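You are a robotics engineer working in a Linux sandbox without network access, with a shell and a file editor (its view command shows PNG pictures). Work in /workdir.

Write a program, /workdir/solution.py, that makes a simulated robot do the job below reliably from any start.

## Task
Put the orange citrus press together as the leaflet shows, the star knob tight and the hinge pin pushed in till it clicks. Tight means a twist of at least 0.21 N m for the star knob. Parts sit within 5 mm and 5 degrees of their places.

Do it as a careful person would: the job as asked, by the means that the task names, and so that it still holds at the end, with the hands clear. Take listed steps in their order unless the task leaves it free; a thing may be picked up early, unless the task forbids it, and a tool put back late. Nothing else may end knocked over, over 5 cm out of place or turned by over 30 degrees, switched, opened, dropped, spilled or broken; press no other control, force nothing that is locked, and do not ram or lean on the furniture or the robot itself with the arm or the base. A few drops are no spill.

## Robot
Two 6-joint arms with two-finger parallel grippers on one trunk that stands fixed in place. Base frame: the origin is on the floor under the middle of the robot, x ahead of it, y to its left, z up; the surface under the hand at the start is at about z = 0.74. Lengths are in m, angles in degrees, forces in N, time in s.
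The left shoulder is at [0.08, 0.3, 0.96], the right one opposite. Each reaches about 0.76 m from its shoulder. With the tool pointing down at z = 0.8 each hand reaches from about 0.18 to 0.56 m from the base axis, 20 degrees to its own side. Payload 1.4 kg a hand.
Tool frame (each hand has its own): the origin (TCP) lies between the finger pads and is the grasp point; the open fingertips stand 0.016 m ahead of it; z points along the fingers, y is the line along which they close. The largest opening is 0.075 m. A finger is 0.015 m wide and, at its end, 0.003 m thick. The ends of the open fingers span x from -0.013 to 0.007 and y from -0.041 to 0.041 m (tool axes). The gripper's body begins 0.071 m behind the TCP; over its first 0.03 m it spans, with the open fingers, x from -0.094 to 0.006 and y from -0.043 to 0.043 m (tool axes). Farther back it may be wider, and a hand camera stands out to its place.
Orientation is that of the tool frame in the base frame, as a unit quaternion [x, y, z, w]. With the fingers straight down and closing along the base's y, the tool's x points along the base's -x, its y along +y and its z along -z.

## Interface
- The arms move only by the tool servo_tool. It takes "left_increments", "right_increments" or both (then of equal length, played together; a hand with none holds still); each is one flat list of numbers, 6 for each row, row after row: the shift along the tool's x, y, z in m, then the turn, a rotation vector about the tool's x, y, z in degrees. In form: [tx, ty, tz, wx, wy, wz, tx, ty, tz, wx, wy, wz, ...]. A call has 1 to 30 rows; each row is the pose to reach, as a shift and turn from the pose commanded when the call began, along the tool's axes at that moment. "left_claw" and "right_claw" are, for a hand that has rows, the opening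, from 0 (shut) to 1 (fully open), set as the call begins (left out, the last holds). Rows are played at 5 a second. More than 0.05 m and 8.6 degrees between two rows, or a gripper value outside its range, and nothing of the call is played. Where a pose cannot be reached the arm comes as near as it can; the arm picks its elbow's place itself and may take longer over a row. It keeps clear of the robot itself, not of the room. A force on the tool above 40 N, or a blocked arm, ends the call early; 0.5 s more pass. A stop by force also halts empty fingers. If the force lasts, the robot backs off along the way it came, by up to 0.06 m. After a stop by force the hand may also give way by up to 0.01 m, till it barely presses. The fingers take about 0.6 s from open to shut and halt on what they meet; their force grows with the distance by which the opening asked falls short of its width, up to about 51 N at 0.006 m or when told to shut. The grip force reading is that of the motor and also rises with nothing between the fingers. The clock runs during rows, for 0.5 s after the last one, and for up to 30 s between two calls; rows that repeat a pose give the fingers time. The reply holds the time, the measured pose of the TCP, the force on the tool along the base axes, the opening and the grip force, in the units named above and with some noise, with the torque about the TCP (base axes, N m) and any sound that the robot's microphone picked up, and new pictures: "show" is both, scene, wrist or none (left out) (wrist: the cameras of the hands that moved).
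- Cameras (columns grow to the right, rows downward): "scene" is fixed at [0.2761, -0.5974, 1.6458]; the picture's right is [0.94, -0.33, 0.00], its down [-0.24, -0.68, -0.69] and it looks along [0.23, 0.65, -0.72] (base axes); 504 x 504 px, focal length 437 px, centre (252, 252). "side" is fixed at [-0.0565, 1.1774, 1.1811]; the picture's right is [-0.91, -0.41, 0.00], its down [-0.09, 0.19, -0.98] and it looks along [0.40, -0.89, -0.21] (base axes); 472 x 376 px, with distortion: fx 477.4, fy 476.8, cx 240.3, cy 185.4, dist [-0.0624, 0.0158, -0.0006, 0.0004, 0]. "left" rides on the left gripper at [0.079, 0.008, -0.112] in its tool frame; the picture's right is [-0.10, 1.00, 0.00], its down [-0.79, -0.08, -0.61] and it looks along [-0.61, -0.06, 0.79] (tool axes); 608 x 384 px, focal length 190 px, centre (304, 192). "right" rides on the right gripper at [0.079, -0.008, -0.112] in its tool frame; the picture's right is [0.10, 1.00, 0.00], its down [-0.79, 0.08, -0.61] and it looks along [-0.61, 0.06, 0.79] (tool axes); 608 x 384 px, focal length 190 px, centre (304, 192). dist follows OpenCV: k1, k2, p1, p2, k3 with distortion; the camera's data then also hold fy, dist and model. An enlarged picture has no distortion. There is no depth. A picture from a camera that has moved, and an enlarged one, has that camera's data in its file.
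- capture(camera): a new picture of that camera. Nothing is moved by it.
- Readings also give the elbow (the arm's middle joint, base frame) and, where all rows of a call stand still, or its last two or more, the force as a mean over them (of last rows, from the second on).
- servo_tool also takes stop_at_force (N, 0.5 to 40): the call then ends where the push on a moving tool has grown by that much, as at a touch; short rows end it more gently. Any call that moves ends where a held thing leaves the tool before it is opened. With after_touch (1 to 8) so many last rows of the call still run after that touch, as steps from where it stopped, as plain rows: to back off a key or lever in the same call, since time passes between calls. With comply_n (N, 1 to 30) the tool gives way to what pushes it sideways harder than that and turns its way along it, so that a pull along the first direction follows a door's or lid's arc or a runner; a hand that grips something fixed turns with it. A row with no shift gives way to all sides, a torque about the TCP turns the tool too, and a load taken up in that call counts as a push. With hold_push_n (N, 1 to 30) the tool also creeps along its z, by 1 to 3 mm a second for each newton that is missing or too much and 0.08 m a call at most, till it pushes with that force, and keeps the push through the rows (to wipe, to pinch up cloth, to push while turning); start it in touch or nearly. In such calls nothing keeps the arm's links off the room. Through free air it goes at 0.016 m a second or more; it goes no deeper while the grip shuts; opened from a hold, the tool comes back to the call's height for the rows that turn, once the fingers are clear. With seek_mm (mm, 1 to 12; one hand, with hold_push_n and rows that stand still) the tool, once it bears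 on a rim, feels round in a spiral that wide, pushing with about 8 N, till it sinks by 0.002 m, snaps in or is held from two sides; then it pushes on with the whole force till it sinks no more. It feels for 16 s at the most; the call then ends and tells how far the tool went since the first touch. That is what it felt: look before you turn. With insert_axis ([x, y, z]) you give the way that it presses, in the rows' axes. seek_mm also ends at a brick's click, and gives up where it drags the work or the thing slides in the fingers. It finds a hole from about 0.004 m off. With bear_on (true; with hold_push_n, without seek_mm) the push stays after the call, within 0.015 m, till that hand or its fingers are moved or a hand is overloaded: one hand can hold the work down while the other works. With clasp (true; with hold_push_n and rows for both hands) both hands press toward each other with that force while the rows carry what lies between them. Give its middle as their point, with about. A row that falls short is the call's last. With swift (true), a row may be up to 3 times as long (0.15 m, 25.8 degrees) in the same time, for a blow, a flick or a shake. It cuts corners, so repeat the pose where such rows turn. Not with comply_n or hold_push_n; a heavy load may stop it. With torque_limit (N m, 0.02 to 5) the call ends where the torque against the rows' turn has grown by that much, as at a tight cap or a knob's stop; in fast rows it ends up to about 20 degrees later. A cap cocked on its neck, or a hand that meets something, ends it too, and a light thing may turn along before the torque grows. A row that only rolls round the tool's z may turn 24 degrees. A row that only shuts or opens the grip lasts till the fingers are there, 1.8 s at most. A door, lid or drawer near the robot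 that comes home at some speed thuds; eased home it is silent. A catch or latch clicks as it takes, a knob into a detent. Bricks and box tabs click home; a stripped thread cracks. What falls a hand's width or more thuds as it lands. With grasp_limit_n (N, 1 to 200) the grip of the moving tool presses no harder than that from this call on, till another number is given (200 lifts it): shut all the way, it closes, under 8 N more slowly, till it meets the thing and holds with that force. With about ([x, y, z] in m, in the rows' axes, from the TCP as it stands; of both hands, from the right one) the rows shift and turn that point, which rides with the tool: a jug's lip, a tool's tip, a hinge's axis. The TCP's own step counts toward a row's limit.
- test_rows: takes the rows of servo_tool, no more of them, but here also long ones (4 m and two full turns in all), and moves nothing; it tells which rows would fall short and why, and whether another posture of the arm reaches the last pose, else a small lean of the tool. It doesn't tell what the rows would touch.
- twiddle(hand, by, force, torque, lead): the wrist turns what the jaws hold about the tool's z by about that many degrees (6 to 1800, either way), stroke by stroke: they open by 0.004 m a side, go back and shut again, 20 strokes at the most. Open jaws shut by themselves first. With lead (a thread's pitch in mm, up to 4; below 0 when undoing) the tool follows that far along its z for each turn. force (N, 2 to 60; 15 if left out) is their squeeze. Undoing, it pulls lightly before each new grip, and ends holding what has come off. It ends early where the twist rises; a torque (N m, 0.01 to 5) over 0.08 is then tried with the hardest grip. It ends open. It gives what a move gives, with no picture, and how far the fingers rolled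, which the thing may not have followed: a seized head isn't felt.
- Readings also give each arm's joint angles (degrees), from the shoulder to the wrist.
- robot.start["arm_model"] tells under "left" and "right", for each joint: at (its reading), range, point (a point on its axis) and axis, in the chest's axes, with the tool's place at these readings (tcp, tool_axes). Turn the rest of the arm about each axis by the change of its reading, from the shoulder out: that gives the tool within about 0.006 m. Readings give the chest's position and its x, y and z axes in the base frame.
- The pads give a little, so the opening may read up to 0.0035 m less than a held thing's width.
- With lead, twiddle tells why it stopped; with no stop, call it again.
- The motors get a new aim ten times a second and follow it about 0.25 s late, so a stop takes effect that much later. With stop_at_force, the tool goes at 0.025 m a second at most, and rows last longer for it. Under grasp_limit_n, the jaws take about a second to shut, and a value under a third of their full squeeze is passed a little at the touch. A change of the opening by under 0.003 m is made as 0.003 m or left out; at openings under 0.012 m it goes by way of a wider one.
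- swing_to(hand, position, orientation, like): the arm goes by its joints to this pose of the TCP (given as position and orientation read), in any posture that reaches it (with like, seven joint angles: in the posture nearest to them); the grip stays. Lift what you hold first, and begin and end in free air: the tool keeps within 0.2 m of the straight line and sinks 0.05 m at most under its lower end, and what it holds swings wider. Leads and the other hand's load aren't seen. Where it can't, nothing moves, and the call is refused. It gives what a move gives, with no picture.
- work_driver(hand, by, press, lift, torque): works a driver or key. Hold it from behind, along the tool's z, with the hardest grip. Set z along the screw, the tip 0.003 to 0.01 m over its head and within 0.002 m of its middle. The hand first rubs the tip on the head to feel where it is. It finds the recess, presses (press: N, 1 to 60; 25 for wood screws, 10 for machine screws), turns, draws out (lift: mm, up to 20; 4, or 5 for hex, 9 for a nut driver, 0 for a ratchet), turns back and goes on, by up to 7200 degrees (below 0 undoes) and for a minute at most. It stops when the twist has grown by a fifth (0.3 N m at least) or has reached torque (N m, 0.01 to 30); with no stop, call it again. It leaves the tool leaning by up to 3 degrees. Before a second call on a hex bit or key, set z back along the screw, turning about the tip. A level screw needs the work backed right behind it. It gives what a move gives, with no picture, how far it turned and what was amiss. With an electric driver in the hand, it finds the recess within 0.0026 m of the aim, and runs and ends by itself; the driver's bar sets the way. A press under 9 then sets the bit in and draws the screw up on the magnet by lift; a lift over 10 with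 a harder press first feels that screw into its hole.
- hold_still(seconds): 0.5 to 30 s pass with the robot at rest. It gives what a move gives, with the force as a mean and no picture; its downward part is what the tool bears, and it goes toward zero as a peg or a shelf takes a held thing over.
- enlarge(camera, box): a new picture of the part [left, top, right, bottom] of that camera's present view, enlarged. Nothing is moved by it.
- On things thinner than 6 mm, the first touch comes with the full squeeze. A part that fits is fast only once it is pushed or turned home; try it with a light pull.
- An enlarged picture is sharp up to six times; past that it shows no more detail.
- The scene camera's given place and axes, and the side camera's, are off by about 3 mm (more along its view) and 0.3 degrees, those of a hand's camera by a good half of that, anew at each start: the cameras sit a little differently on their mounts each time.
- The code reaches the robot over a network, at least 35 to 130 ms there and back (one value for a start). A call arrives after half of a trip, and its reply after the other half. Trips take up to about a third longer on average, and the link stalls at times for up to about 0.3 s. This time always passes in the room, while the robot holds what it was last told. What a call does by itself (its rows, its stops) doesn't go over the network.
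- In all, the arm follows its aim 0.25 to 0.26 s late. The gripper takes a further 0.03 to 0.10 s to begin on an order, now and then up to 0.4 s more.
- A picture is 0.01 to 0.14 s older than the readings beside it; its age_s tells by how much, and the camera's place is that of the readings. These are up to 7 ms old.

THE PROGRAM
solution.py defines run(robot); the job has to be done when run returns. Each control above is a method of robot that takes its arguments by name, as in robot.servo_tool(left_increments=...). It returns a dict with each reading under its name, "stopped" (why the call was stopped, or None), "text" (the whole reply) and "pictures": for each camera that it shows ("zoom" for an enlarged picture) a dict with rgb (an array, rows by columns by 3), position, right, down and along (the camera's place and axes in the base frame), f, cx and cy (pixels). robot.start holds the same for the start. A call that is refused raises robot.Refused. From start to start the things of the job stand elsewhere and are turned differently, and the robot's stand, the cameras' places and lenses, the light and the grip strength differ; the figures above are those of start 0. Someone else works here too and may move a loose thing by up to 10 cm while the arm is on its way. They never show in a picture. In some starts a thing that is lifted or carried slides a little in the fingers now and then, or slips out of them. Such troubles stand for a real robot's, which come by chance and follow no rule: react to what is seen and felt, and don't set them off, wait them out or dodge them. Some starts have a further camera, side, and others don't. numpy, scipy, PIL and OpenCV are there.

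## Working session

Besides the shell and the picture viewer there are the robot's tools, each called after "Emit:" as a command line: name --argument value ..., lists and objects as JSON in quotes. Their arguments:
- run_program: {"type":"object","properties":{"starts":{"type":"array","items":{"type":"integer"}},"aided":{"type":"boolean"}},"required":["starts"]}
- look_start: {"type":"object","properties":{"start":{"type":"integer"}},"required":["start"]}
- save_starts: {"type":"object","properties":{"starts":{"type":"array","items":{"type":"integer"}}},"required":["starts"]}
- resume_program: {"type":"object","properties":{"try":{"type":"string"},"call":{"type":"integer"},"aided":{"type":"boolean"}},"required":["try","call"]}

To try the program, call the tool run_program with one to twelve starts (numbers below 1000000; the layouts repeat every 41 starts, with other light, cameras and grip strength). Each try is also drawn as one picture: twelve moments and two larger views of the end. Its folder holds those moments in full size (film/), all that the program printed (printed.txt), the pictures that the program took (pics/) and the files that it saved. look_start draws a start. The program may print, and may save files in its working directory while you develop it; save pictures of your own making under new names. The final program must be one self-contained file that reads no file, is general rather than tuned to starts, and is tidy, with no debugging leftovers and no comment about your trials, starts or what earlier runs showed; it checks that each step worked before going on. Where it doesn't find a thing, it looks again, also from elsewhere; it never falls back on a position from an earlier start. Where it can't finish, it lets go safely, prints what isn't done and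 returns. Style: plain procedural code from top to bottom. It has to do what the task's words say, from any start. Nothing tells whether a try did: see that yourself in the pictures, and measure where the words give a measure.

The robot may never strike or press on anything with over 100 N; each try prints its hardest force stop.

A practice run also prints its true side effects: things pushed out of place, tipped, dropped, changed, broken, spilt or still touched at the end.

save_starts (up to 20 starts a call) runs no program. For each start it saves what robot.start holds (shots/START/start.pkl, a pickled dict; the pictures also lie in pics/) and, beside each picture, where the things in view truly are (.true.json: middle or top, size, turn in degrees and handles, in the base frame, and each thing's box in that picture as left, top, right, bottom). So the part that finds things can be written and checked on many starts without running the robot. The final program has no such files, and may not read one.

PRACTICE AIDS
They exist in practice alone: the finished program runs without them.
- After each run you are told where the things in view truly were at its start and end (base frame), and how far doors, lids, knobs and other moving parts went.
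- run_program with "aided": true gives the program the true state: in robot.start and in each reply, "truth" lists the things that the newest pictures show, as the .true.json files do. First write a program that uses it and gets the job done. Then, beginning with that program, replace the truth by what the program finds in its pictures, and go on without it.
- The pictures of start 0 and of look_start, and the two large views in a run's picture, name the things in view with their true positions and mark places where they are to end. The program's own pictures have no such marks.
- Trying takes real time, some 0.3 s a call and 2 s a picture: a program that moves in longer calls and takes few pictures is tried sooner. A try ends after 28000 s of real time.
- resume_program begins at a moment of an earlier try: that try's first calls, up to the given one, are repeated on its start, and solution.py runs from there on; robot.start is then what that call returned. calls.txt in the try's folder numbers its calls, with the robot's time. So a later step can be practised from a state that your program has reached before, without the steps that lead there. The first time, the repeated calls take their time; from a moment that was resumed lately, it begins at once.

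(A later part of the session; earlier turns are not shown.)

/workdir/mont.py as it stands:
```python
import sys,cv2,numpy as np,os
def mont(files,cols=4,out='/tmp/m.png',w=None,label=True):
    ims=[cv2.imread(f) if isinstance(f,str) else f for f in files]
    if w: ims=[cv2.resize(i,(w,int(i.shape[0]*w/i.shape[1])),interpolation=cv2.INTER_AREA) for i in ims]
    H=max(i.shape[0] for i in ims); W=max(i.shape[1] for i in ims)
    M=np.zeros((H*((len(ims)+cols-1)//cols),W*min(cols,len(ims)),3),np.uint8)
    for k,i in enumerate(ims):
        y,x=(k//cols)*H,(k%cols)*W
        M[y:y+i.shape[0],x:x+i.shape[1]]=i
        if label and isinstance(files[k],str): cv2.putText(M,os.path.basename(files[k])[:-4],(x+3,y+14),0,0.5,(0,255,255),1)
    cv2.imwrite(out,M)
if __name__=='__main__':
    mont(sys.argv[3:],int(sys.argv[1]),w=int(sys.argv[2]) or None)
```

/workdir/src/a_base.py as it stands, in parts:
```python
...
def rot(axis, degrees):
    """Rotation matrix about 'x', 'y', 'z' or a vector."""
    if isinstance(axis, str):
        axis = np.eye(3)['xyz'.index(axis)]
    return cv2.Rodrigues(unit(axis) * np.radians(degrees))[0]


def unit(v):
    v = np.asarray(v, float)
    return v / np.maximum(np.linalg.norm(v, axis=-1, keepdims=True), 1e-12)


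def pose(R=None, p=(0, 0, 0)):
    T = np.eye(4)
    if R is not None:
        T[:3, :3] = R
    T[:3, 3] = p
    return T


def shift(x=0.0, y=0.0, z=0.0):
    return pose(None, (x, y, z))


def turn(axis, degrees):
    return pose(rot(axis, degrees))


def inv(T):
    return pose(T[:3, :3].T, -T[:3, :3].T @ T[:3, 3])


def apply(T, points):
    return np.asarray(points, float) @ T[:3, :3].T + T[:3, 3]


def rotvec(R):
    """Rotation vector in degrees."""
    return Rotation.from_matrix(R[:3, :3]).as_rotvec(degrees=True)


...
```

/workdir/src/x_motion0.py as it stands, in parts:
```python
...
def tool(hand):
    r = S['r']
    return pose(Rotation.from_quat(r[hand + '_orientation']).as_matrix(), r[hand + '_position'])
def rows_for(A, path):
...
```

View /tmp/m.png

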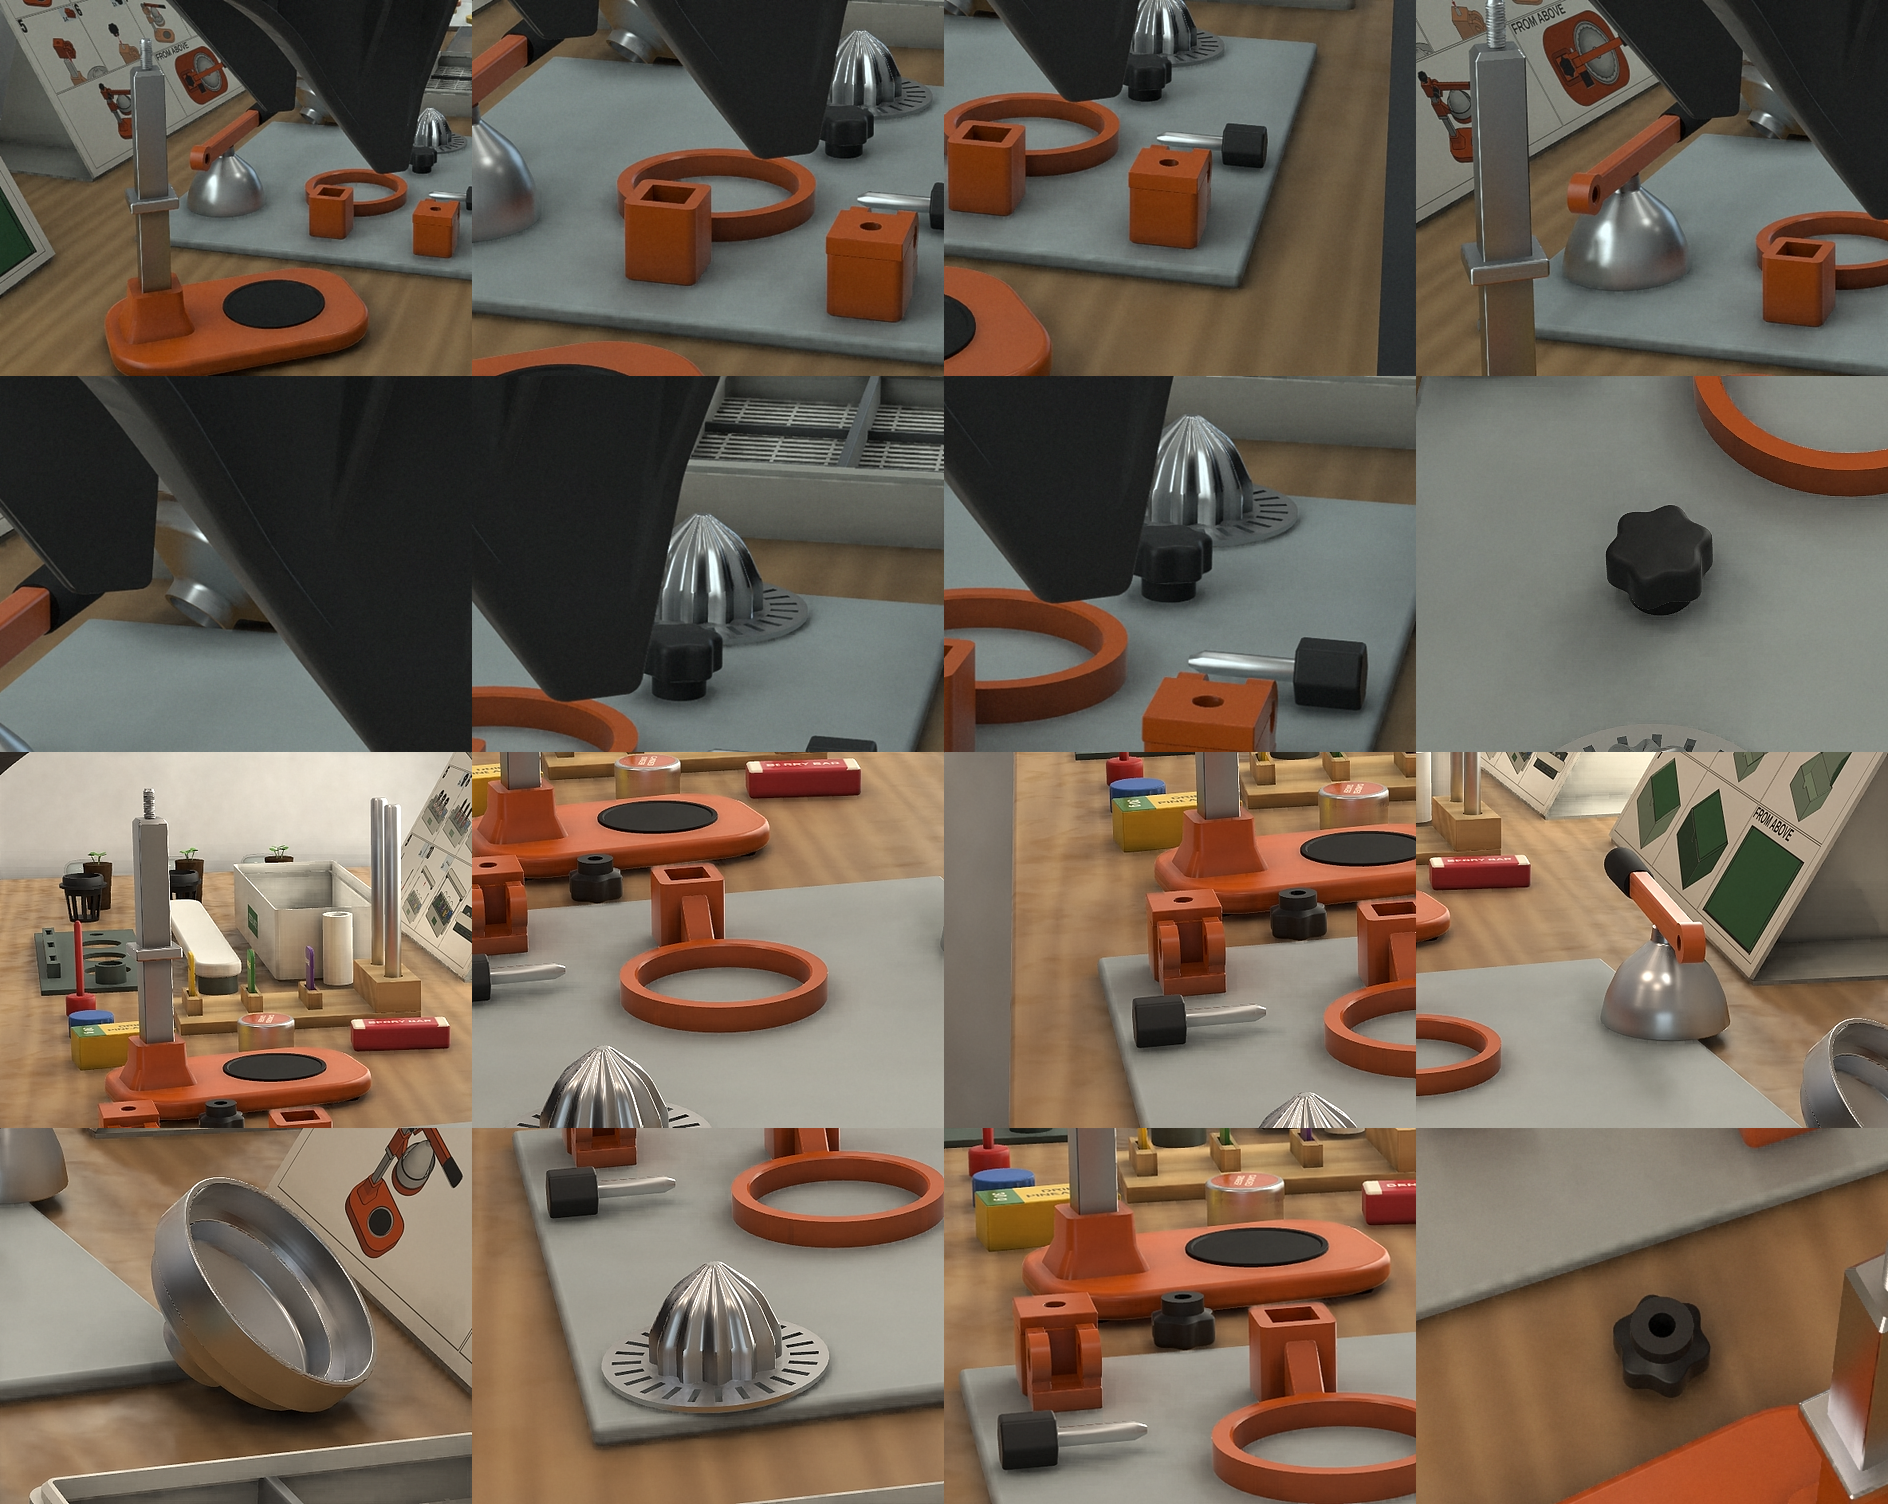

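```bash
cd /workdir; cat > src/b_mesh.py <<'E'


# ---------------------------------------------------------------- meshes

AIR, ORANGE, BLACK, STEEL, RUBBER, HIDING = range(6)


def circle(r, z, n=32, x=0.0):
    a = np.arange(n) * 2 * np.pi / n
    return np.stack([x + r * np.cos(a), r * np.sin(a), np.full(n, float(z))], 1)


def oblong(x0, x1, half, z, corner=0.0, n=1):
    """Outline of a rectangle whose corners are rounded in n steps."""
    out = []
    for k, (x, y) in enumerate([(x1, half), (x0, half), (x0, -half), (x1, -half)]):
        mid = np.array([x, y]) - corner * np.array([(1, 1), (-1, 1), (-1, -1), (1, -1)][k])
        for a in (k + (np.arange(n + 1) / n if corner else np.zeros(1))) * np.pi / 2:
            out.append([mid[0] + corner * np.cos(a), mid[1] + corner * np.sin(a), z])
    return np.array(out, float)


def square(half, z, corner=0.0, n=1):
    return oblong(-half, half, half, z, corner, n)


def lobed(r, depth, lobes, z, n):
    ring = circle(1.0, z, n)
    ring[:, :2] *= (r - depth * (1 - np.cos(lobes * np.arange(n) * 2 * np.pi / n)) / 2)[:, None]
    return ring


def loft(rings, material, hollow=False, place=None, sharp=40.0):
    """A solid through outlines (mm): capped at both ends, or closed in itself when hollow."""
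    n, m = len(rings[0]), len(rings)
    V = np.concatenate(list(rings) + [rings[0].mean(0)[None], rings[-1].mean(0)[None]]) / 1000
    i = np.arange(n)
    j = (i + 1) % n
    F = []
    for k in range(m if hollow else m - 1):
        a, b = k * n, (k + 1) % m * n
        F += [np.stack([a + i, a + j, b + j], 1), np.stack([a + i, b + j, b + i], 1)]
    if not hollow:
        a = (m - 1) * n
        F += [np.stack([j, i, np.full(n, m * n)], 1), np.stack([a + i, a + j, np.full(n, m * n + 1)], 1)]
    F = np.concatenate(F)
    if place is not None:
        V = apply(place, V)
    if np.linalg.det(V[F]).sum() < 0:
        F = F[:, ::-1]
    return V, F, material, sharp


def lathe(profile, material, hollow=False, place=None, n=32, x=0.0, sharp=40.0):
    return loft([circle(r, z, n, x) for r, z in profile], material, hollow, place, sharp)


def slab(outline_xz, y0, y1, material):
    """A side outline drawn out along y."""
    o = np.array(outline_xz, float)
    return loft([np.stack([o[:, 0], np.full(len(o), y), o[:, 1]], 1) for y in (y0, y1)], material)


def mesh(*solids):
    """Joins solids and lists their edges with the two faces at each."""
    first = np.cumsum([0] + [len(s[0]) for s in solids])
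    V = np.concatenate([s[0] for s in solids])
    F = np.concatenate([s[1] + k for s, k in zip(solids, first)])
    material, limit = (np.concatenate([np.full(len(s[1]), s[k]) for s in solids]) for k in (2, 3))
    N = unit(np.cross(V[F[:, 1]] - V[F[:, 0]], V[F[:, 2]] - V[F[:, 0]]))
    E = np.sort(np.concatenate([F[:, [0, 1]], F[:, [1, 2]], F[:, [2, 0]]]), 1)
    order = np.lexsort(E.T)
    E, faces = E[order][::2], (order % len(F)).reshape(-1, 2)
    bend = np.degrees(np.arccos(np.clip((N[faces[:, 0]] * N[faces[:, 1]]).sum(1), -1, 1)))
    keep = bend > 0.5
    return dict(V=V, F=F, N=N, material=material, E=E[keep], faces=faces[keep],
                sharp=(bend > limit[faces[:, 0]])[keep])
E
cat > src/c_fit.py <<'E'


# ---------------------------------------------------------------- pictures and edges

def as_view(picture):
    """A picture with its camera, as redness, brightness and warmth on log scales."""
    rgb = picture['rgb']
    f, cx, cy = picture['f'], picture['cx'] - 0.5, picture['cy'] - 0.5
    if picture.get('dist') is not None:
        K = np.array([[f, 0, cx], [0, picture.get('fy', f), cy], [0, 0, 1]])
        rgb = cv2.undistort(rgb, K, np.array(picture['dist'], float), None,
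                            np.array([[f, 0, cx], [0, f, cy], [0, 0, 1]]))
    smooth = cv2.GaussianBlur(rgb.astype(np.float32), (0, 0), 0.8)
    r, g, b = cv2.split(smooth)
    layers = cv2.merge([np.log((r + 14) / (g + 14)), np.log((r + g + b) / 3 + 22), np.log((r + 20) / (b + 20))])
    axes = Rotation.from_matrix(np.array([picture['right'], picture['down'], picture['along']]).T).as_matrix()
    return dict(rgb=rgb, layers=layers, f=f, centre=np.array([cx, cy]), size=np.array(rgb.shape[1::-1]),
                camera=pose(axes, picture['position']))


def project(view, P):
    """Pixels of points given in the camera's frame."""
    return view['centre'] + view['f'] * P[..., :2] / np.maximum(P[..., 2:], 1e-3)


def facing(bodies):
    """The triangles of (mesh, pose in the camera's frame) pairs that face the camera, set up for rays."""
    sides, planes, materials, owners = [], [], [], []
    for k, (m, T) in enumerate(bodies):
        V, N = apply(T, m['V']), m['N'] @ T[:3, :3].T
        d = (N * V[m['F'][:, 0]]).sum(1)
        front = d < -1e-7
        a, b, c = V[m['F'][front]].transpose(1, 0, 2)
        sides.append(unit(np.stack([np.cross(b, a), np.cross(c, b), np.cross(a, c)])))
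        planes.append(N[front] / d[front, None])
        materials.append(m['material'][front])
        owners.append(np.full(front.sum(), k))
    return (np.concatenate(sides, 1).astype(np.float32), np.concatenate(planes).astype(np.float32),
            np.concatenate(materials), np.concatenate(owners))


def cast(triangles, rays):
    """Depth, material, normal and owner of what each ray (x, y, 1) meets first."""
    sides, planes, materials, owners = triangles
    rays = rays.astype(np.float32)
    inside = np.minimum(np.minimum(rays @ sides[0].T, rays @ sides[1].T), rays @ sides[2].T) > -1e-7
    nearness = (rays @ planes.T) * inside
    hit = nearness.argmax(1)
    best = nearness[np.arange(len(rays)), hit]
    met = best > 1e-3
    return (1 / np.maximum(best, 1e-3), np.where(met, materials[hit], AIR), unit(planes[hit]),
            np.where(met, owners[hit], -1))


def outline(view, m, T, others=(), count=400, clip=True):
    """Points on the visible edges of a mesh at pose T in the camera's frame, with what lies to either side."""
    V, N = apply(T, m['V']), m['N'] @ T[:3, :3].T
    front = ((N * V[m['F'][:, 0]]).sum(1) < 0)[m['faces']]
    E = m['E'][(front[:, 0] != front[:, 1]) | (m['sharp'] & front.any(1))]
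    E = E[(V[E, 2] > 0.02).all(1)]
    ends = project(view, V[E])
    length = np.linalg.norm(ends[:, 1] - ends[:, 0], axis=1)
    if clip:
        length = length * ((ends.max(1) > 0) & (ends.min(1) < view['size'])).all(1)
    total = np.concatenate([[0], np.cumsum(length)])
    if total[-1] < 20:
        return None
    spacing = max(total[-1] / (2 * count), 1.5)
    along = np.arange(spacing / 2, total[-1], spacing)
    k = np.searchsorted(total, along) - 1
    t = ((along - total[k]) / length[k])[:, None]
    P = V[E[k, 0]] * (1 - t) + V[E[k, 1]] * t
    tangent = unit(ends[k, 1] - ends[k, 0])
    normal = np.stack([-tangent[:, 1], tangent[:, 0]], 1)
    triangles = facing([(m, T)] + list(others))
    rays = P / P[:, 2:]
    keep = cast(triangles, rays)[0] > P[:, 2] - 0.0008
    if clip:
        uv = project(view, P)
        keep &= ((uv > 4) & (uv < view['size'] - 5)).all(1)
    if keep.sum() < 8:
        return None
    k, t, P, normal, rays = k[keep], t[keep], P[keep], normal[keep], rays[keep]
    step = np.pad(normal, ((0, 0), (0, 1))) * np.maximum(0.8 / view['f'], 0.0003 / P[:, 2:])
    (d0, m0, n0, o0), (d1, m1, n1, o1) = cast(triangles, rays - step), cast(triangles, rays + step)
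    keep = (m0 != m1) | ((n0 * n1).sum(1) < 0.85) | (np.abs(d0 - d1) > 0.006)
    keep &= ((o0 == 0) | (o1 == 0)) & (m0 != HIDING) & (m1 != HIDING) & ((m0 != AIR) | (m1 != AIR))
    dark0, dark1 = np.isin(m0, (BLACK, RUBBER)), np.isin(m1, (BLACK, RUBBER))
    keep &= ~(dark0 & dark1)
    red = (m1 == ORANGE).astype(int) - (m0 == ORANGE)
    bright = np.where(red == 0, dark0.astype(int) - dark1, 0)
    if keep.sum() < 8:
        return None
    found = dict(points=apply(inv(T), P), normal=normal, red=red, bright=bright,
                 weight=np.where((m0 == m1) & (m0 == ORANGE), 0.5, 1.0), edge=E[k], t=t)
    return {key: value[keep] for key, value in found.items()}


def edge_strength(slope, red, bright):
    """How well slopes (last axis: redness, brightness, warmth) suit each kind of edge; 1 is a fair edge."""
    plain = np.hypot(slope[..., 1], 0.8 * slope[..., 2]) / 0.035
    return np.maximum(np.where(red != 0, red * slope[..., 0] / 0.04,
                               np.where(bright != 0, bright * slope[..., 1] / 0.07, plain)), 0)


def edge_candidates(view, samples, T, reach, keep=4):
    """The strongest picture edges along each sample's normal: offsets in pixels, and their worth."""
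    uv, normal = project(view, apply(T, samples['points'])), samples['normal']
    stride = max(1.0, reach / 24)
    steps = np.arange(-np.ceil(reach / stride) - 2, np.ceil(reach / stride) + 3) * stride
    tangent = normal[:, ::-1] * [1, -1]
    layers = view['layers'] if stride < 1.3 else cv2.GaussianBlur(view['layers'], (0, 0), 0.5 * stride)
    profile = 0
    for side in (-1.5, 0, 1.5):
        grid = ((uv + side * stride * tangent)[:, None] + steps[:, None] * normal[:, None]).astype(np.float32)
        profile = profile + cv2.remap(layers, grid, None, cv2.INTER_LINEAR, borderMode=cv2.BORDER_REPLICATE) / 3
    g = edge_strength((profile[:, 2:] - profile[:, :-2]) / 2, samples['red'][:, None], samples['bright'][:, None])
    a, b, c = g[:, :-2], g[:, 1:-1], g[:, 2:]
    peaks = np.where((b > a) & (b >= c) & (b > 0.3), b, 0)
    offset = steps[2:-2] + stride * np.clip(0.5 * (a - c) / np.minimum(a - 2 * b + c, -1e-6), -0.5, 0.5)
    best = np.argsort(-peaks, 1)[:, :keep]
    peaks, offset = np.take_along_axis(peaks, best, 1), np.take_along_axis(offset, best, 1)
    worth = peaks ** 2 / (peaks ** 2 + 0.6) * np.sqrt(peaks / np.maximum(peaks[:, :1], 1e-6))
    return (uv * normal).sum(1)[:, None] + offset, worth


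def nudge(T, x):
    """T moved by x: a shift (m) and a turn (radians), both in its own frame."""
    return T @ pose(cv2.Rodrigues(np.array(x[3:], float))[0], x[:3])


def offset_of(T0, T):
    D = inv(T0) @ T
    return np.concatenate([D[:3, 3], np.radians(rotvec(D))])


def edge_jacobian(view, samples, T):
    """Each sample's place along its normal (pixels), and how that changes with a nudge of T."""
    P, n = apply(T, samples['points']), samples['normal']
    g = np.concatenate([n, -(n * P[:, :2]).sum(1, keepdims=True) / P[:, 2:]], 1) * view['f'] / P[:, 2:]
    g = g @ T[:3, :3]
    return (project(view, P) * n).sum(1), np.concatenate([g, np.cross(samples['points'], g)], 1)


def weigh_edges(miss, worth, sigma):
    """Blends each sample's candidates by their distance: its likely miss and its weight."""
    w = worth * np.exp(-0.5 * (miss / sigma) ** 2)
    total = w.sum(1)
    return (w * miss).sum(1) / np.maximum(total, 1e-9), total / (total + 0.25)


def fit_edges(view, m, T0, covariance, others=(), reach=0.008, start=None, count=400):
    """Fits a mesh to a picture, from a guess T0 in the camera's frame with its covariance.

    Gives the pose, the information that the picture holds about it, and the share of the edges that were met."""
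    T = T0 if start is None else start
    prior = np.linalg.inv(covariance)
    per_metre = view['f'] / max(apply(T, m['V'].mean(0))[2], 0.05)
    finest = max(0.9, 0.00025 * per_metre)
    span = max(reach * per_metre, 4 * finest)
    while True:
        samples = outline(view, m, T, others, count)
        if samples is None:
            return T0, np.zeros((6, 6)), 0.0
        found, worth = edge_candidates(view, samples, T, span)
        independent = min(1.0, 40 / len(found))
        for sigma in np.geomspace(span / 2, max(span / 6, finest), 6):
            place, J = edge_jacobian(view, samples, T)
            miss, w = weigh_edges(found - place[:, None], worth, sigma)
            w = w * samples['weight'] * independent / max(0.5 * sigma, 0.8 * finest) ** 2
            information = (J.T * w) @ J
            T = nudge(T, np.linalg.solve(information + prior, (J.T * w) @ miss - prior @ offset_of(T0, T)))
        if span <= 4 * finest:
            break
        span = max(span / 2.2, 4 * finest)
    place = edge_jacobian(view, samples, T)[0]
    met = (worth * np.exp(-0.5 * ((found - place[:, None]) / (1.5 * finest)) ** 2)).max(1)
    return T, information, float((met * samples['weight']).sum() / samples['weight'].sum())
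E
cat > dev_models.py <<'E'
import sys; sys.path.insert(0,'/workdir/src')
G={}
for f in ('a_base','b_mesh','c_fit'): exec(open(f'/workdir/src/{f}.py').read(),G)
globals().update(G)
ALONG_X=turn('y',90); ALONG_Y=turn('x',-90)
def arc(cx,cz,r,a0,a1,n): return [(cx+r*np.cos(a),cz+r*np.sin(a)) for a in np.radians(np.linspace(a0,a1,n))]
def m_ring(p):
    return mesh(loft([square(p['h'],0,p['c'],3),square(p['h'],36,p['c'],3),square(p['i'],36,.01,3),square(p['i'],0,.01,3)],ORANGE,True),
      lathe([(p['R'],0),(p['R'],p['H']),(p['r'],p['H']),(p['r'],0)],ORANGE,True,n=48,x=p['X']),
      slab([(p['h']-1,p['rb']),(p['X']-p['R']+1.5,p['rb']),(p['X']-p['R']+1.5,p['r1']),(p['h']-1,p['r0'])],-p['w'],p['w'],ORANGE))
def m_head(p):
    ear=[(p['h']-1,p['ez']-p['er'])]+arc(p['ex'],p['ez'],p['er'],-90,90,11)+[(p['h']-1,p['ez']+p['er'])]
    hole=lambda y0,y1: lathe([(p['hr'],y0),(p['hr'],y1),(p['hr']-.01,y1),(p['hr']-.01,y0)],ORANGE,True,shift(p['ex']/1e3,0,p['ez']/1e3)@ALONG_Y,n=16)
    def earl(y0,y1):
        o=np.array(ear); a=np.arctan2(o[:,1]-p['ez'],o[:,0]-p['ex']); a[0]=-2.5; a[-1]=2.5
        i=np.stack([p['ex']+p['hr']*np.cos(a),p['ez']+p['hr']*np.sin(a)],1)
        o=np.vstack([o,[[p['h']-1,p['ez']]]]); i=np.vstack([i,[[p['ex']-p['hr'],p['ez']]]])
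        R=lambda o,y: np.stack([o[:,0],np.full(len(o),y),o[:,1]],1)
        return loft([R(o,y0),R(o,y1),R(i,y1),R(i,y0)],ORANGE,True)
    top=square(p['t'],0,p['tc'],3); a=np.arange(16)*np.pi/8+np.pi/16
    hole=np.stack([p['sr']*np.cos(a),p['sr']*np.sin(a),0*a],1)
    Z=lambda r,z: r+[0,0,z]
    return mesh(loft([square(p['h'],0,p['c'],3),square(p['h'],p['z1'],p['c'],3)],ORANGE),
      loft([Z(top,p['z1']),Z(top,36),Z(hole,36),Z(hole,p['z1'])],ORANGE,True),
      earl(p['g'],p['o']),earl(-p['o'],-p['g']),
      loft([oblong(p['h']-1,p['bx'],p['bo'],0),oblong(p['h']-1,p['bx'],p['bo'],p['bz'])],ORANGE))
def m_lever(p):
    return mesh(lathe([(p['er'],-p['ew']),(p['er'],p['ew']),(p['hr'],p['ew']),(p['hr'],-p['ew'])],ORANGE,True,ALONG_Y,n=20),
      loft([oblong(5.5,p['g0']+1,p['w'],p['b0']),oblong(5.5,p['g0']+1,p['w'],p['b1'])],ORANGE),
      lathe([(p['gr']-p['gc'],p['g0']),(p['gr'],p['g0']+p['gc']),(p['gr2'],p['g1']-p['ge']),(p['gr2']-p['ge'],p['g1'])],BLACK,False,shift(0,0,p['gz']/1e3)@ALONG_X,n=16,sharp=60),
      lathe([(p['c0'],p['cz']),(p['c1'],p['cz']+10),(p['c2'],p['cz']+20),(p['c3'],p['cz']+30),(p['c4'],p['cz']+40),(p['sr'],p['sz']),(p['sr'],p['b0'])],STEEL,x=p['cx'],n=24))
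def m_pin(p):
    hexa=lambda r,z: circle(r,z,6)
    return mesh(loft([hexa(p['R']-1,-p['L']),hexa(p['R'],-p['L']+1),hexa(p['R'],-1),hexa(p['R']-1,0)],BLACK,False,ALONG_X@turn('z',30)),
      lathe([(p['r'],0),(p['r'],p['l0']),(p['rt'],p['l1'])],STEEL,False,ALONG_X,n=12))
def m_knob(p):
    return mesh(loft([lobed(p['R']-p['c0'],p['d'],6,p['z'],36),lobed(p['R'],p['d'],6,p['z']+p['c0'],36),lobed(p['R'],p['d'],6,23-p['c1'],36),lobed(p['R']-p['c1'],p['d'],6,23,36)],BLACK),
      lathe([(p['r'],0),(p['r'],p['z'])],BLACK,n=20))
def m_cone(p):
    slots=[loft([oblong(p['s0'],p['s1'],p['sw'],p['t']-.1),oblong(p['s0'],p['s1'],p['sw'],p['t']+.02)],BLACK,False,turn('z',15*k)) for k in range(24)]
    return mesh(lathe([(p['R'],0),(p['R'],p['t'])],STEEL,n=48),
      lathe([(p['r0'],p['t']),(p['r1'],12),(p['r2'],20),(p['r3'],28),(p['r4'],35),(p['r5'],41)],STEEL,n=24,sharp=100),*slots)
def m_funnel(p):
    return mesh(lathe([(p['sp'],0),(p['sp'],p['z0']),(p['m'],p['z1']),(p['m'],p['z2']),(p['R1'],p['z2']),(p['R'],50),(p['Ri'],50),(p['Ri1'],p['y2']),(p['mi'],p['y2']),(p['mi'],p['y1']),(p['spi'],p['y0']),(p['spi'],0)],STEEL,True,n=40))
def m_stand(p):
    B=lambda d,z: oblong(p['x0']+d,p['x1']-d,p['w']-d,z,p['c']-d,6)
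    return mesh(loft([B(p['d0'],p['z0']),B(0,p['z0']+p['d0']),B(0,p['z1']-p['d1']),B(p['d1']*.3,p['z1']-p['d1']*.3),B(p['d1'],p['z1'])],ORANGE,sharp=60),
      lathe([(p['pr'],p['z1']-1),(p['pr'],p['pz'])],BLACK,x=p['px'],n=32),
      loft([square(p['b0'],p['z1'],5,3),square(p['b1'],p['bz1'],4,3),square(p['b2'],p['bz'],3,3)],ORANGE),
      loft([square(p['h'],p['bz']),square(p['h'],p['top']-p['ch']),square(p['h']-p['ci'],p['top'])],STEEL,sharp=25),
      loft([square(p['k'],p['k0'],1.5),square(p['k'],p['k1'],1.5)],STEEL),
      lathe([(p['sr'],p['top']),(p['sr'],218),(p['sr']-1.5,220)],STEEL,n=12,sharp=60))
PAR=dict(ring=dict(h=16,c=4,i=10.5,R=49,r=41,H=12,X=86,w=6,r0=30,r1=12,rb=1),
 head=dict(h=16,c=3,z1=29,t=16.5,tc=1,sr=4.5,ex=30,ez=20,er=10.5,hr=4.3,g=7,o=14.5,bx=40,bo=14.5,bz=9),
 lever=dict(er=9,ew=6,hr=4.3,w=5,b0=-7,b1=7,g0=132,g1=192,gr=10,gr2=10,gc=2,ge=3,gz=0,cx=56,cz=-63,c0=37.5,c1=36,c2=32,c3=25,c4=14,sr=5,sz=-17),
 pin=dict(R=11.3,L=20,r=4,l0=31,l1=38,rt=1.5),
 knob=dict(R=16,d=3,z=9,c0=1.5,c1=2,r=9),
 cone=dict(R=43,t=2,s0=29,s1=39,sw=1.1,r0=25,r1=24.5,r2=21,r3=16,r4=9,r5=1.5),
 funnel=dict(sp=13,z0=7,m=40,z1=22,z2=32,R1=47,R=47,Ri=45.5,Ri1=45.5,y2=34,mi=38,y1=24,spi=12,y0=8),
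 stand=dict(x0=-34,x1=148,w=58,c=35,d0=2,z0=2,z1=16,d1=4,pr=34,pz=18,px=86,b0=22,b1=17.5,b2=16,bz1=34,bz=46,h=10,top=200,ch=3,ci=2,k=16,k0=108,k1=114,sr=4))
import os,json
if os.path.exists('/workdir/par.json'):
    for k,v in json.load(open('/workdir/par.json')).items(): PAR[k].update({a:b for a,b in v.items() if a in PAR[k]})
MK=dict(ring=m_ring,head=m_head,lever=m_lever,pin=m_pin,knob=m_knob,cone=m_cone,funnel=m_funnel,stand=m_stand)
TN=dict(ring='ring arm',head='fork head',lever='press lever',pin='hinge pin',knob='star knob',cone='reamer cone',funnel='juice funnel',stand='citrus press stand')
def true_pose(n,t,m):
    c=(m['V'].max(0)+m['V'].min(0))/2
    return pose(rot('z',t['yaw']+(90 if n=='pin' else 0)),t['centre'])@shift(*-c)
def draw(view,m,T,others=(),img=None,k=1,col=None):
    if img is None: img=cv2.resize(view['rgb'][...,::-1],None,fx=k,fy=k,interpolation=cv2.INTER_CUBIC)
    s=outline(view,m,T,others,500)
    if s is None: return img
    uv=(project(view,apply(T,s['points']))+.5)*k-.5
    for (u,v),r,b in zip(uv,s['red'],s['bright']):
        cv2.circle(img,(int(round(u*16)),int(round(v*16))),10,col or ((0,255,0) if r else (255,255,0) if b else (255,0,255)),-1,cv2.LINE_AA,4)
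    return img
def crop(view,m,T,img,k,out=330):
    uv=project(view,apply(T,m['V']))*k; c=(uv.max(0)+uv.min(0))/2; h=(uv.max(0)-uv.min(0)).max()/2*1.1
    M=np.array([[out/2/h,0,out/2-c[0]*out/2/h],[0,out/2/h,out/2-c[1]*out/2/h]])
    return M
def show(view,m,T,others=(),out=330):
    M=crop(view,m,T,None,1,out); img=cv2.warpAffine(view['rgb'][...,::-1],M,(out,out),flags=cv2.INTER_CUBIC)
    s=outline(view,m,T,others,300)
    if s is None: return img
    uv=project(view,apply(T,s['points']))@M[:,:2].T+M[:,2]
    for (u,v),r,b in zip(uv,s['red'],s['bright']):
        cv2.circle(img,(int(round(u*16)),int(round(v*16))),10,((0,255,0) if r else (255,255,0) if b else (255,0,255)),-1,cv2.LINE_AA,4)
    return img
def load_pic(path):
    j=json.load(open(path[:-4]+'.json')); j['rgb']=cv2.imread(path)[...,::-1].copy(); return j
def load_npz(path):
    d=dict(np.load(path)); return {k:(v if v.ndim else float(v)) for k,v in d.items()}
def cov(p,a): return np.diag(np.concatenate([np.broadcast_to(p,3),np.radians(np.broadcast_to(a,3))])**2)
E
cat > fitpar.py <<'E'
from dev_models import *
import glob,pickle,time
from mont import mont
TR=pickle.load(open('truth.pkl','rb'))
def views_for(n):
    m=MK[n](PAR[n]); out=[]
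    key=dict(ring='arm',pin='head').get(n,n)
    for r in sorted(glob.glob('runs/006_*')):
        tr=json.load(open(r+'/truth.json'))
        t=tr[TN[n]]
        if t['tilt'] not in ((90,) if n in('pin','head') else (0,)): continue
        for cam in ('scene','side'):
            v=as_view(load_npz(f'{r}/{cam}_{key}.npz'))
            out.append([v,inv(v['camera'])@true_pose(n,t,m),cov(.006,1.0) if n!='cone' else cov(.006,[1,1,8]),r[5:]+cam])
    return out
def best_fit(v,m,T,C,rng=0.006):
    best=None
    for dx in (-1,0,1):
        for dy in (-1,0,1):
            r=fit_edges(v,m,T,C,reach=.006,start=shift(dx*rng,dy*rng,0)@T,count=200)
            if best is None or r[2]>best[2]: best=r
    return best
def refine(n,V,free,spans=(8,5,4,4,3),prior=2.0):
    p=PAR[n]; p0=dict(p)
    for span in spans:
        m=MK[n](p); dV=[]
        for k in free:
            q=dict(p); q[k]+=.01; dV.append((MK[n](q)['V']-m['V'])/.01)
        dV=np.array(dV); nv=len(V); nf=len(free)
        data=[]
        for v,T,C,name,T0 in V:
            s=outline(v,m,T,(),500); data.append((s,)+edge_candidates(v,s,T,span))
        x=np.zeros(nf)
        for sigma in np.geomspace(span/2,max(1,span/4),6):
            H=np.zeros((nf+6*nv,)*2); g=np.zeros(nf+6*nv)
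            for i,((v,T,C,name,T0),(s,found,worth)) in enumerate(zip(V,data)):
                D=dV[:,s['edge'][:,0]]*(1-s['t'])+dV[:,s['edge'][:,1]]*s['t']
                s2=dict(s); s2['points']=s['points']+np.tensordot(x,D,1)
                place,J=edge_jacobian(v,s2,T); Jp=(D*J[None,:,:3]).sum(2).T
                miss,w=weigh_edges(found-place[:,None],worth,sigma); w=w*.15
                A=np.hstack([Jp,J]); idx=np.r_[:nf,nf+6*i:nf+6*i+6]
                H[np.ix_(idx,idx)]+=(A.T*w)@A; g[idx]+=(A.T*w)@miss
                P=np.linalg.inv(C); ii=idx[nf:]; H[np.ix_(ii,ii)]+=P; g[ii]-=P@offset_of(T0,T)
            H[:nf,:nf]+=np.eye(nf)/prior**2; g[:nf]-=(x+np.array([p[k]-p0[k] for k in free]))/prior**2
            d=np.linalg.solve(H,g); x+=d[:nf]
            for i in range(nv): V[i][1]=nudge(V[i][1],d[nf+6*i:nf+6*i+6])
        for k,xx in zip(free,x): p[k]+=xx
    sd=np.sqrt(np.diag(np.linalg.inv(H)))[:nf]
    print(n,' '.join(f'{k}={p[k]:.1f}({s:.1f})' for k,s in zip(free,sd)))
if __name__=='__main__':
    ims=[]
    for n in sys.argv[1:]:
        m=MK[n](PAR[n]); V=[]
        for v,T,C,name in views_for(n):
            T1,I,sc=best_fit(v,m,T,C); print(n,name,'%.2f'%sc,end='; ')
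            if sc>.3: V.append([v,T1,C,name,T])
        print()
        V0=[list(x) for x in V]
        refine(n,V,list(PAR[n]))
        m=MK[n](PAR[n])
        sc=[fit_edges(v,m,T0,C,reach=.002,start=T)[2] for v,T,C,name,T0 in V]; print(np.round(sc,2))
        for i in np.argsort(sc)[::-1][:4]: ims.append(show(V[i][0],m,V[i][1],out=450))
        ims+= [ims[-1]*0]*(-len(ims)%4)
    mont(ims,4)
    json.dump(PAR,open('par_new.json','w'))
E
time python3 fitpar.py ring head stand lever
```

```text
ring 006_start1scene 0.72; ring 006_start1side 0.77; ring 006_start12scene 0.72; ring 006_start12side 0.39; ring 006_start31scene 0.71; ring 006_start31side 0.81; ring 006_start7scene 0.75; ring 006_start7side 0.79; 
ring h=16.5(0.1) c=4.1(0.3) i=10.1(0.1) R=49.2(0.1) r=41.1(0.1) H=11.5(0.1) X=84.9(0.2) w=6.8(0.1) r0=30.2(1.2) r1=10.1(0.8) rb=0.6(1.3)
[0.86 0.8  0.87 0.44 0.86 0.85 0.83 0.87]
head 006_start1scene 0.77; head 006_start1side 0.59; head 006_start12scene 0.78; head 006_start12side 0.74; head 006_start31scene 0.78; head 006_start31side 0.66; head 006_start7scene 0.77; head 006_start7side 0.75; 
head h=16.1(0.1) c=2.6(0.5) z1=28.3(0.3) t=16.5(0.1) tc=1.0(0.4) sr=4.6(0.1) ex=30.0(0.2) ez=21.3(0.1) er=10.5(0.1) hr=4.2(0.2) g=6.6(0.1) o=14.6(0.1) bx=39.0(0.2) bo=14.4(0.1) bz=9.5(0.2)
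[0.86 0.62 0.88 0.76 0.87 0.7  0.85 0.8 ]
stand 006_start1scene 0.60; stand 006_start1side 0.31; stand 006_start12scene 0.54; stand 006_start12side 0.67; stand 006_start31scene 0.53; stand 006_start31side 0.62; stand 006_start7scene 0.62; stand 006_start7side 0.71; 
stand x0=-32.7(0.2) x1=148.5(0.4) w=57.7(0.2) c=39.3(0.4) d0=1.9(0.6) z0=3.4(0.7) z1=16.1(0.6) d1=3.1(0.5) pr=36.2(0.1) pz=17.4(0.6) px=84.8(0.2) b0=23.3(0.1) b1=16.7(0.2) b2=16.9(0.1) bz1=30.8(1.0) bz=45.9(0.5) h=9.7(0.0) top=199.8(0.4) ch=3.2(0.6) ci=1.6(0.1) k=15.8(0.1) k0=111.5(0.5) k1=111.8(0.4) sr=3.6(0.1)
[0.81 0.35 0.77 0.8  0.79 0.72 0.83 0.76]
lever 006_start1scene 0.59; lever 006_start1side 0.61; lever 006_start12scene 0.64; lever 006_start12side 0.36; lever 006_start31scene 0.63; lever 006_start31side 0.61; lever 006_start7scene 0.65; lever 006_start7side 0.60; 
lever er=10.5(0.1) ew=6.1(0.1) hr=4.0(0.3) w=5.7(0.0) b0=-6.7(0.2) b1=7.4(0.2) g0=131.4(1.1) g1=190.8(1.1) gr=10.4(0.1) gr2=11.2(0.1) gc=1.1(1.1) ge=3.6(1.0) gz=0.1(0.4) cx=55.1(0.4) cz=-61.9(0.2) c0=37.5(0.1) c1=35.6(0.2) c2=32.5(0.2) c3=27.4(0.2) c4=17.7(0.4) sr=5.2(0.2) sz=-15.8(0.3)
[0.8  0.69 0.7  0.42 0.76 0.74 0.74 0.73]
real	0m5.561s
user	0m7.853s
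sys	0m0.126s
```

View /tmp/m.png

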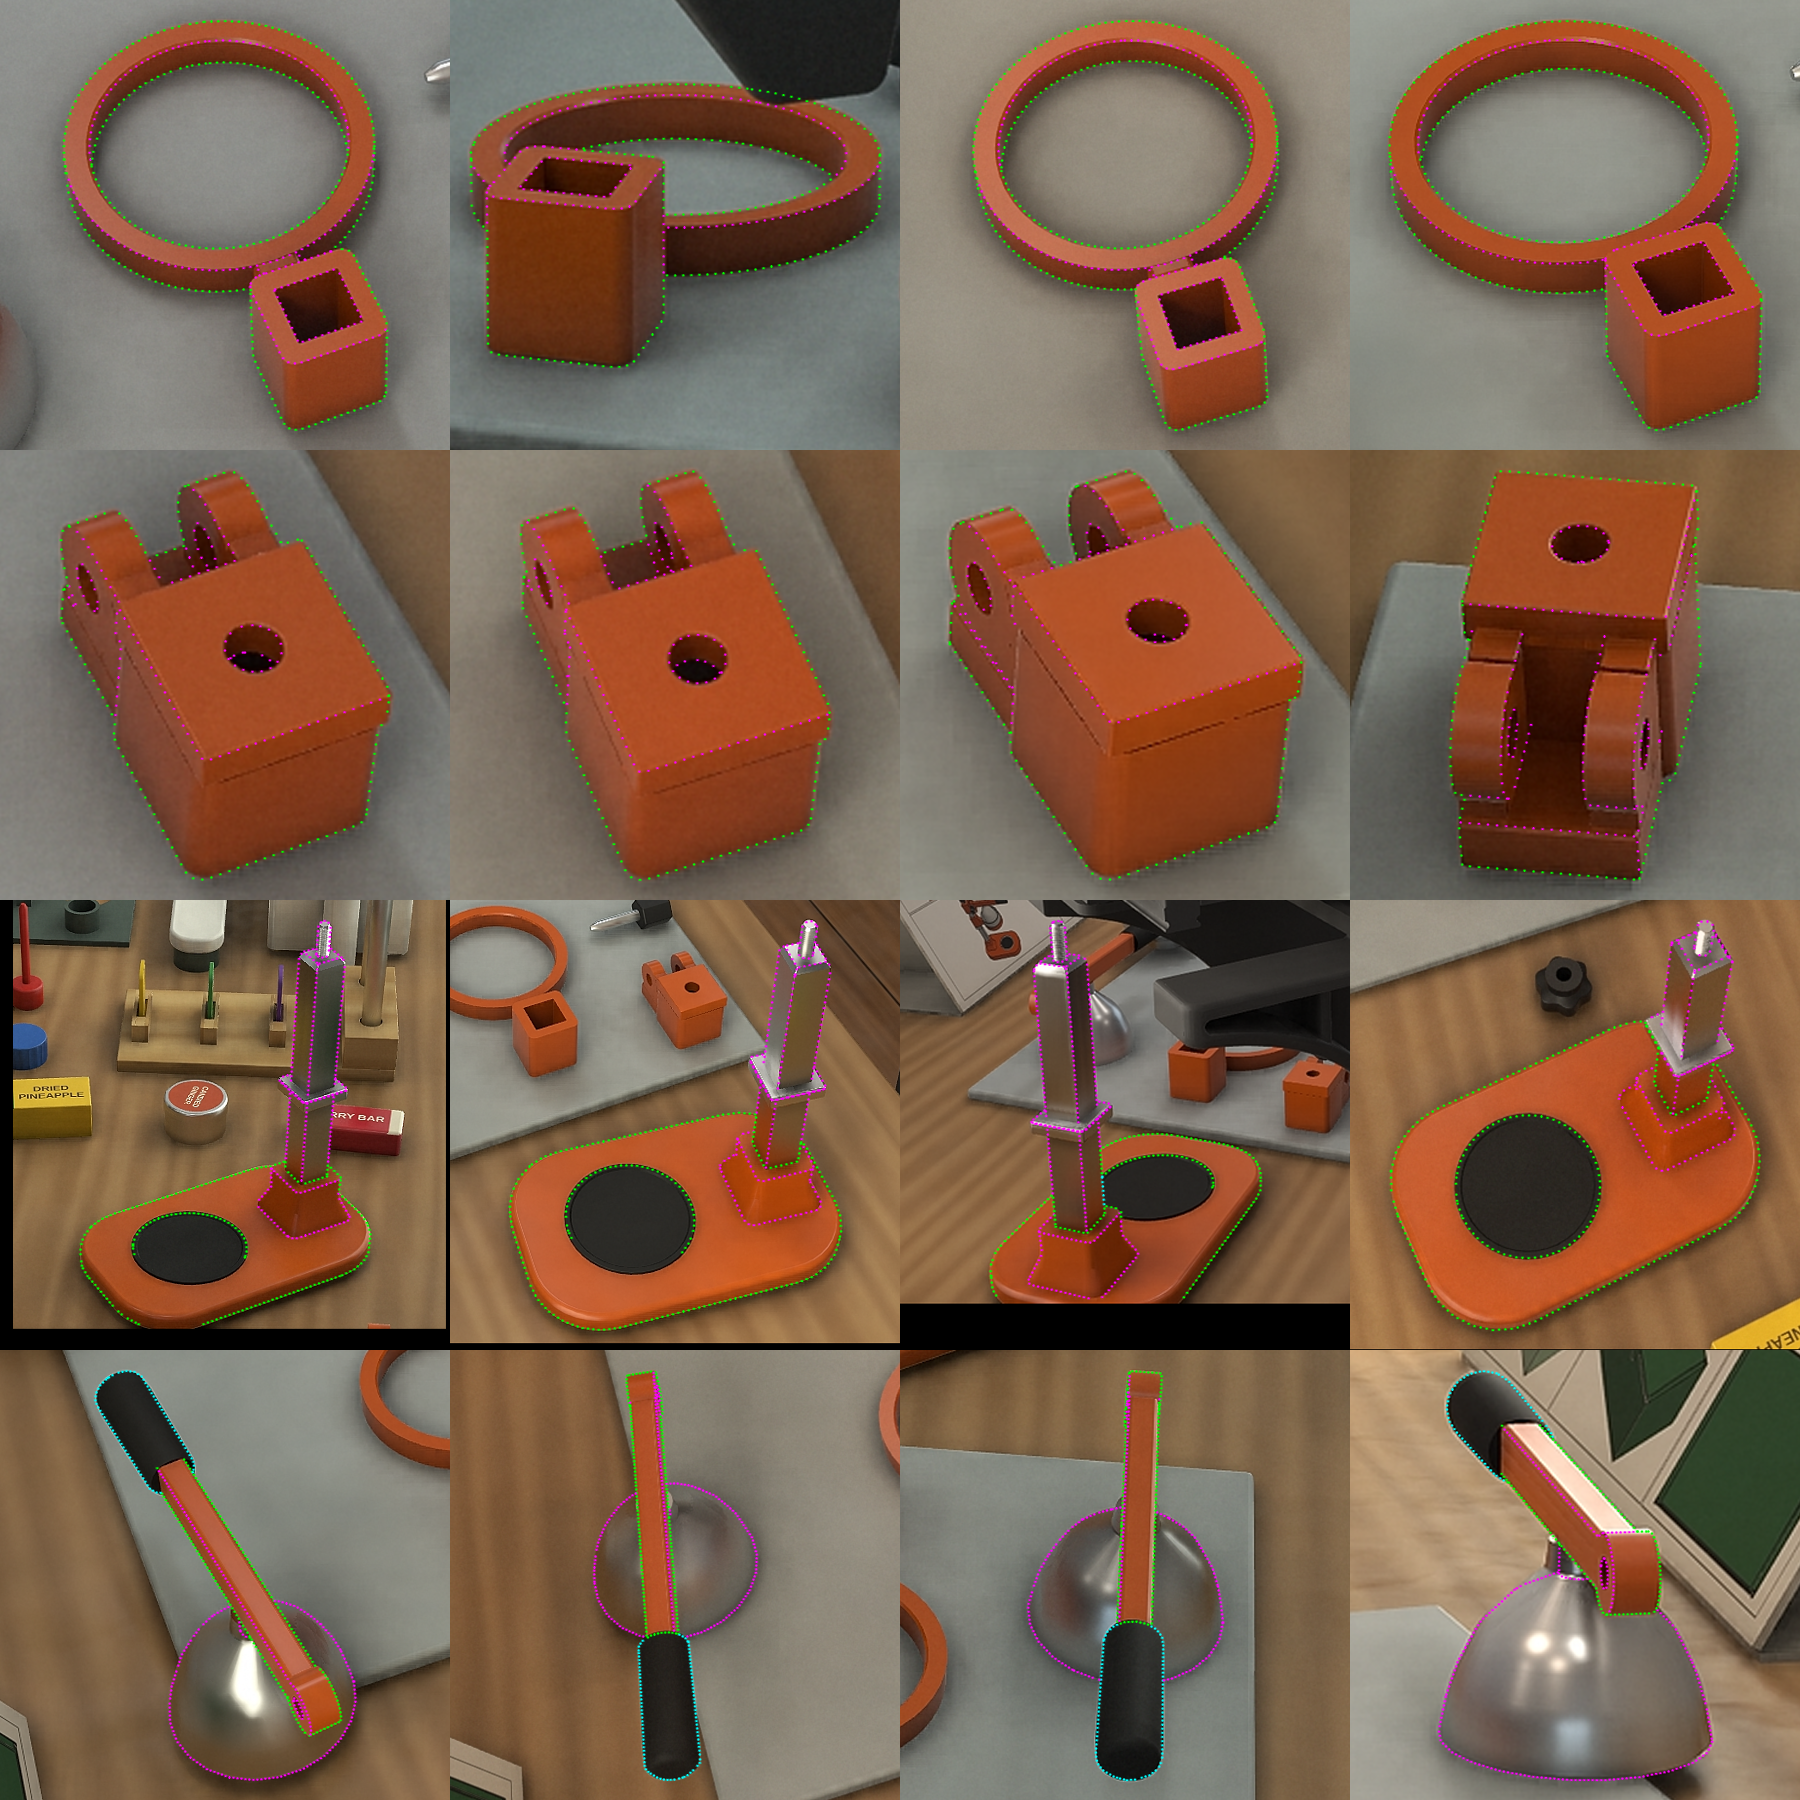

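```bash
cd /workdir; cp par_new.json par.json; python3 - <<'E'
import json
p=json.load(open('par.json')); p['stand'].update(k0=106,k1=112); json.dump(p,open('par.json','w'))
E
sed -i "s/lathe(\[(p\['pr'\],p\['z1'\]-1)/lathe([(p['pr'],p['z1'])/" dev_models.py
python3 fitpar.py pin knob cone funnel stand
```

```text
pin 006_start1scene 0.62; pin 006_start1side 0.74; pin 006_start12scene 0.59; pin 006_start12side 0.15; pin 006_start31scene 0.64; pin 006_start31side 0.71; pin 006_start7scene 0.64; pin 006_start7side 0.74; 
pin R=11.1(0.1) L=21.5(0.1) r=2.2(0.0) l0=31.4(0.7) l1=36.1(0.3) rt=0.3(0.3)
[0.73 0.7  0.81 0.83 0.71 0.68 0.86]
knob 006_start1scene 0.35; knob 006_start1side 0.54; knob 006_start7scene 0.28; knob 006_start7side 0.46; 
knob R=13.3(0.3) d=-2.5(0.3) z=9.2(0.5) c0=0.3(0.5) c1=2.8(0.3) r=9.8(0.2)
[0.94 0.91 0.67]
cone 006_start1scene 0.77; cone 006_start1side 0.79; cone 006_start12scene 0.82; cone 006_start12side 0.07; cone 006_start31scene 0.78; cone 006_start31side 0.82; cone 006_start7scene 0.72; cone 006_start7side 0.34; 
cone R=43.0(0.1) t=0.2(0.1) s0=28.3(0.1) s1=39.0(0.1) sw=1.2(0.0) r0=24.6(0.1) r1=24.2(0.1) r2=20.6(0.2) r3=15.3(0.2) r4=6.9(0.3) r5=-1.7(0.2)
[0.85 0.77 0.9  0.85 0.8  0.83 0.36]
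funnel 006_start1scene 0.63; funnel 006_start1side 0.58; funnel 006_start12scene 0.66; funnel 006_start12side 0.21; 
funnel sp=15.6(0.3) z0=11.0(0.5) m=38.6(0.4) z1=20.5(0.3) z2=32.7(0.2) R1=47.0(0.2) R=44.9(0.2) Ri=44.9(0.2) Ri1=41.1(0.2) y2=35.0(0.2) mi=37.7(0.2) y1=22.9(0.2) spi=14.1(0.3) y0=4.1(0.5)
[0.73 0.78 0.79]
stand 006_start1scene 0.82; stand 006_start1side 0.36; stand 006_start12scene 0.76; stand 006_start12side 0.79; stand 006_start31scene 0.76; stand 006_start31side 0.71; stand 006_start7scene 0.83; stand 006_start7side 0.77; 
stand x0=-32.9(0.2) x1=148.7(0.4) w=57.9(0.2) c=39.6(0.4) d0=2.5(0.5) z0=3.1(0.6) z1=16.9(0.5) d1=4.3(0.4) pr=36.2(0.1) pz=17.4(0.5) px=85.0(0.2) b0=23.7(0.1) b1=16.8(0.2) b2=17.0(0.1) bz1=29.0(1.0) bz=46.0(0.5) h=9.7(0.0) top=199.8(0.4) ch=3.4(0.5) ci=1.6(0.1) k=15.9(0.1) k0=105.6(0.5) k1=111.9(0.4) sr=3.6(0.1)
[0.82 0.4  0.77 0.82 0.76 0.74 0.83 0.8 ]
```

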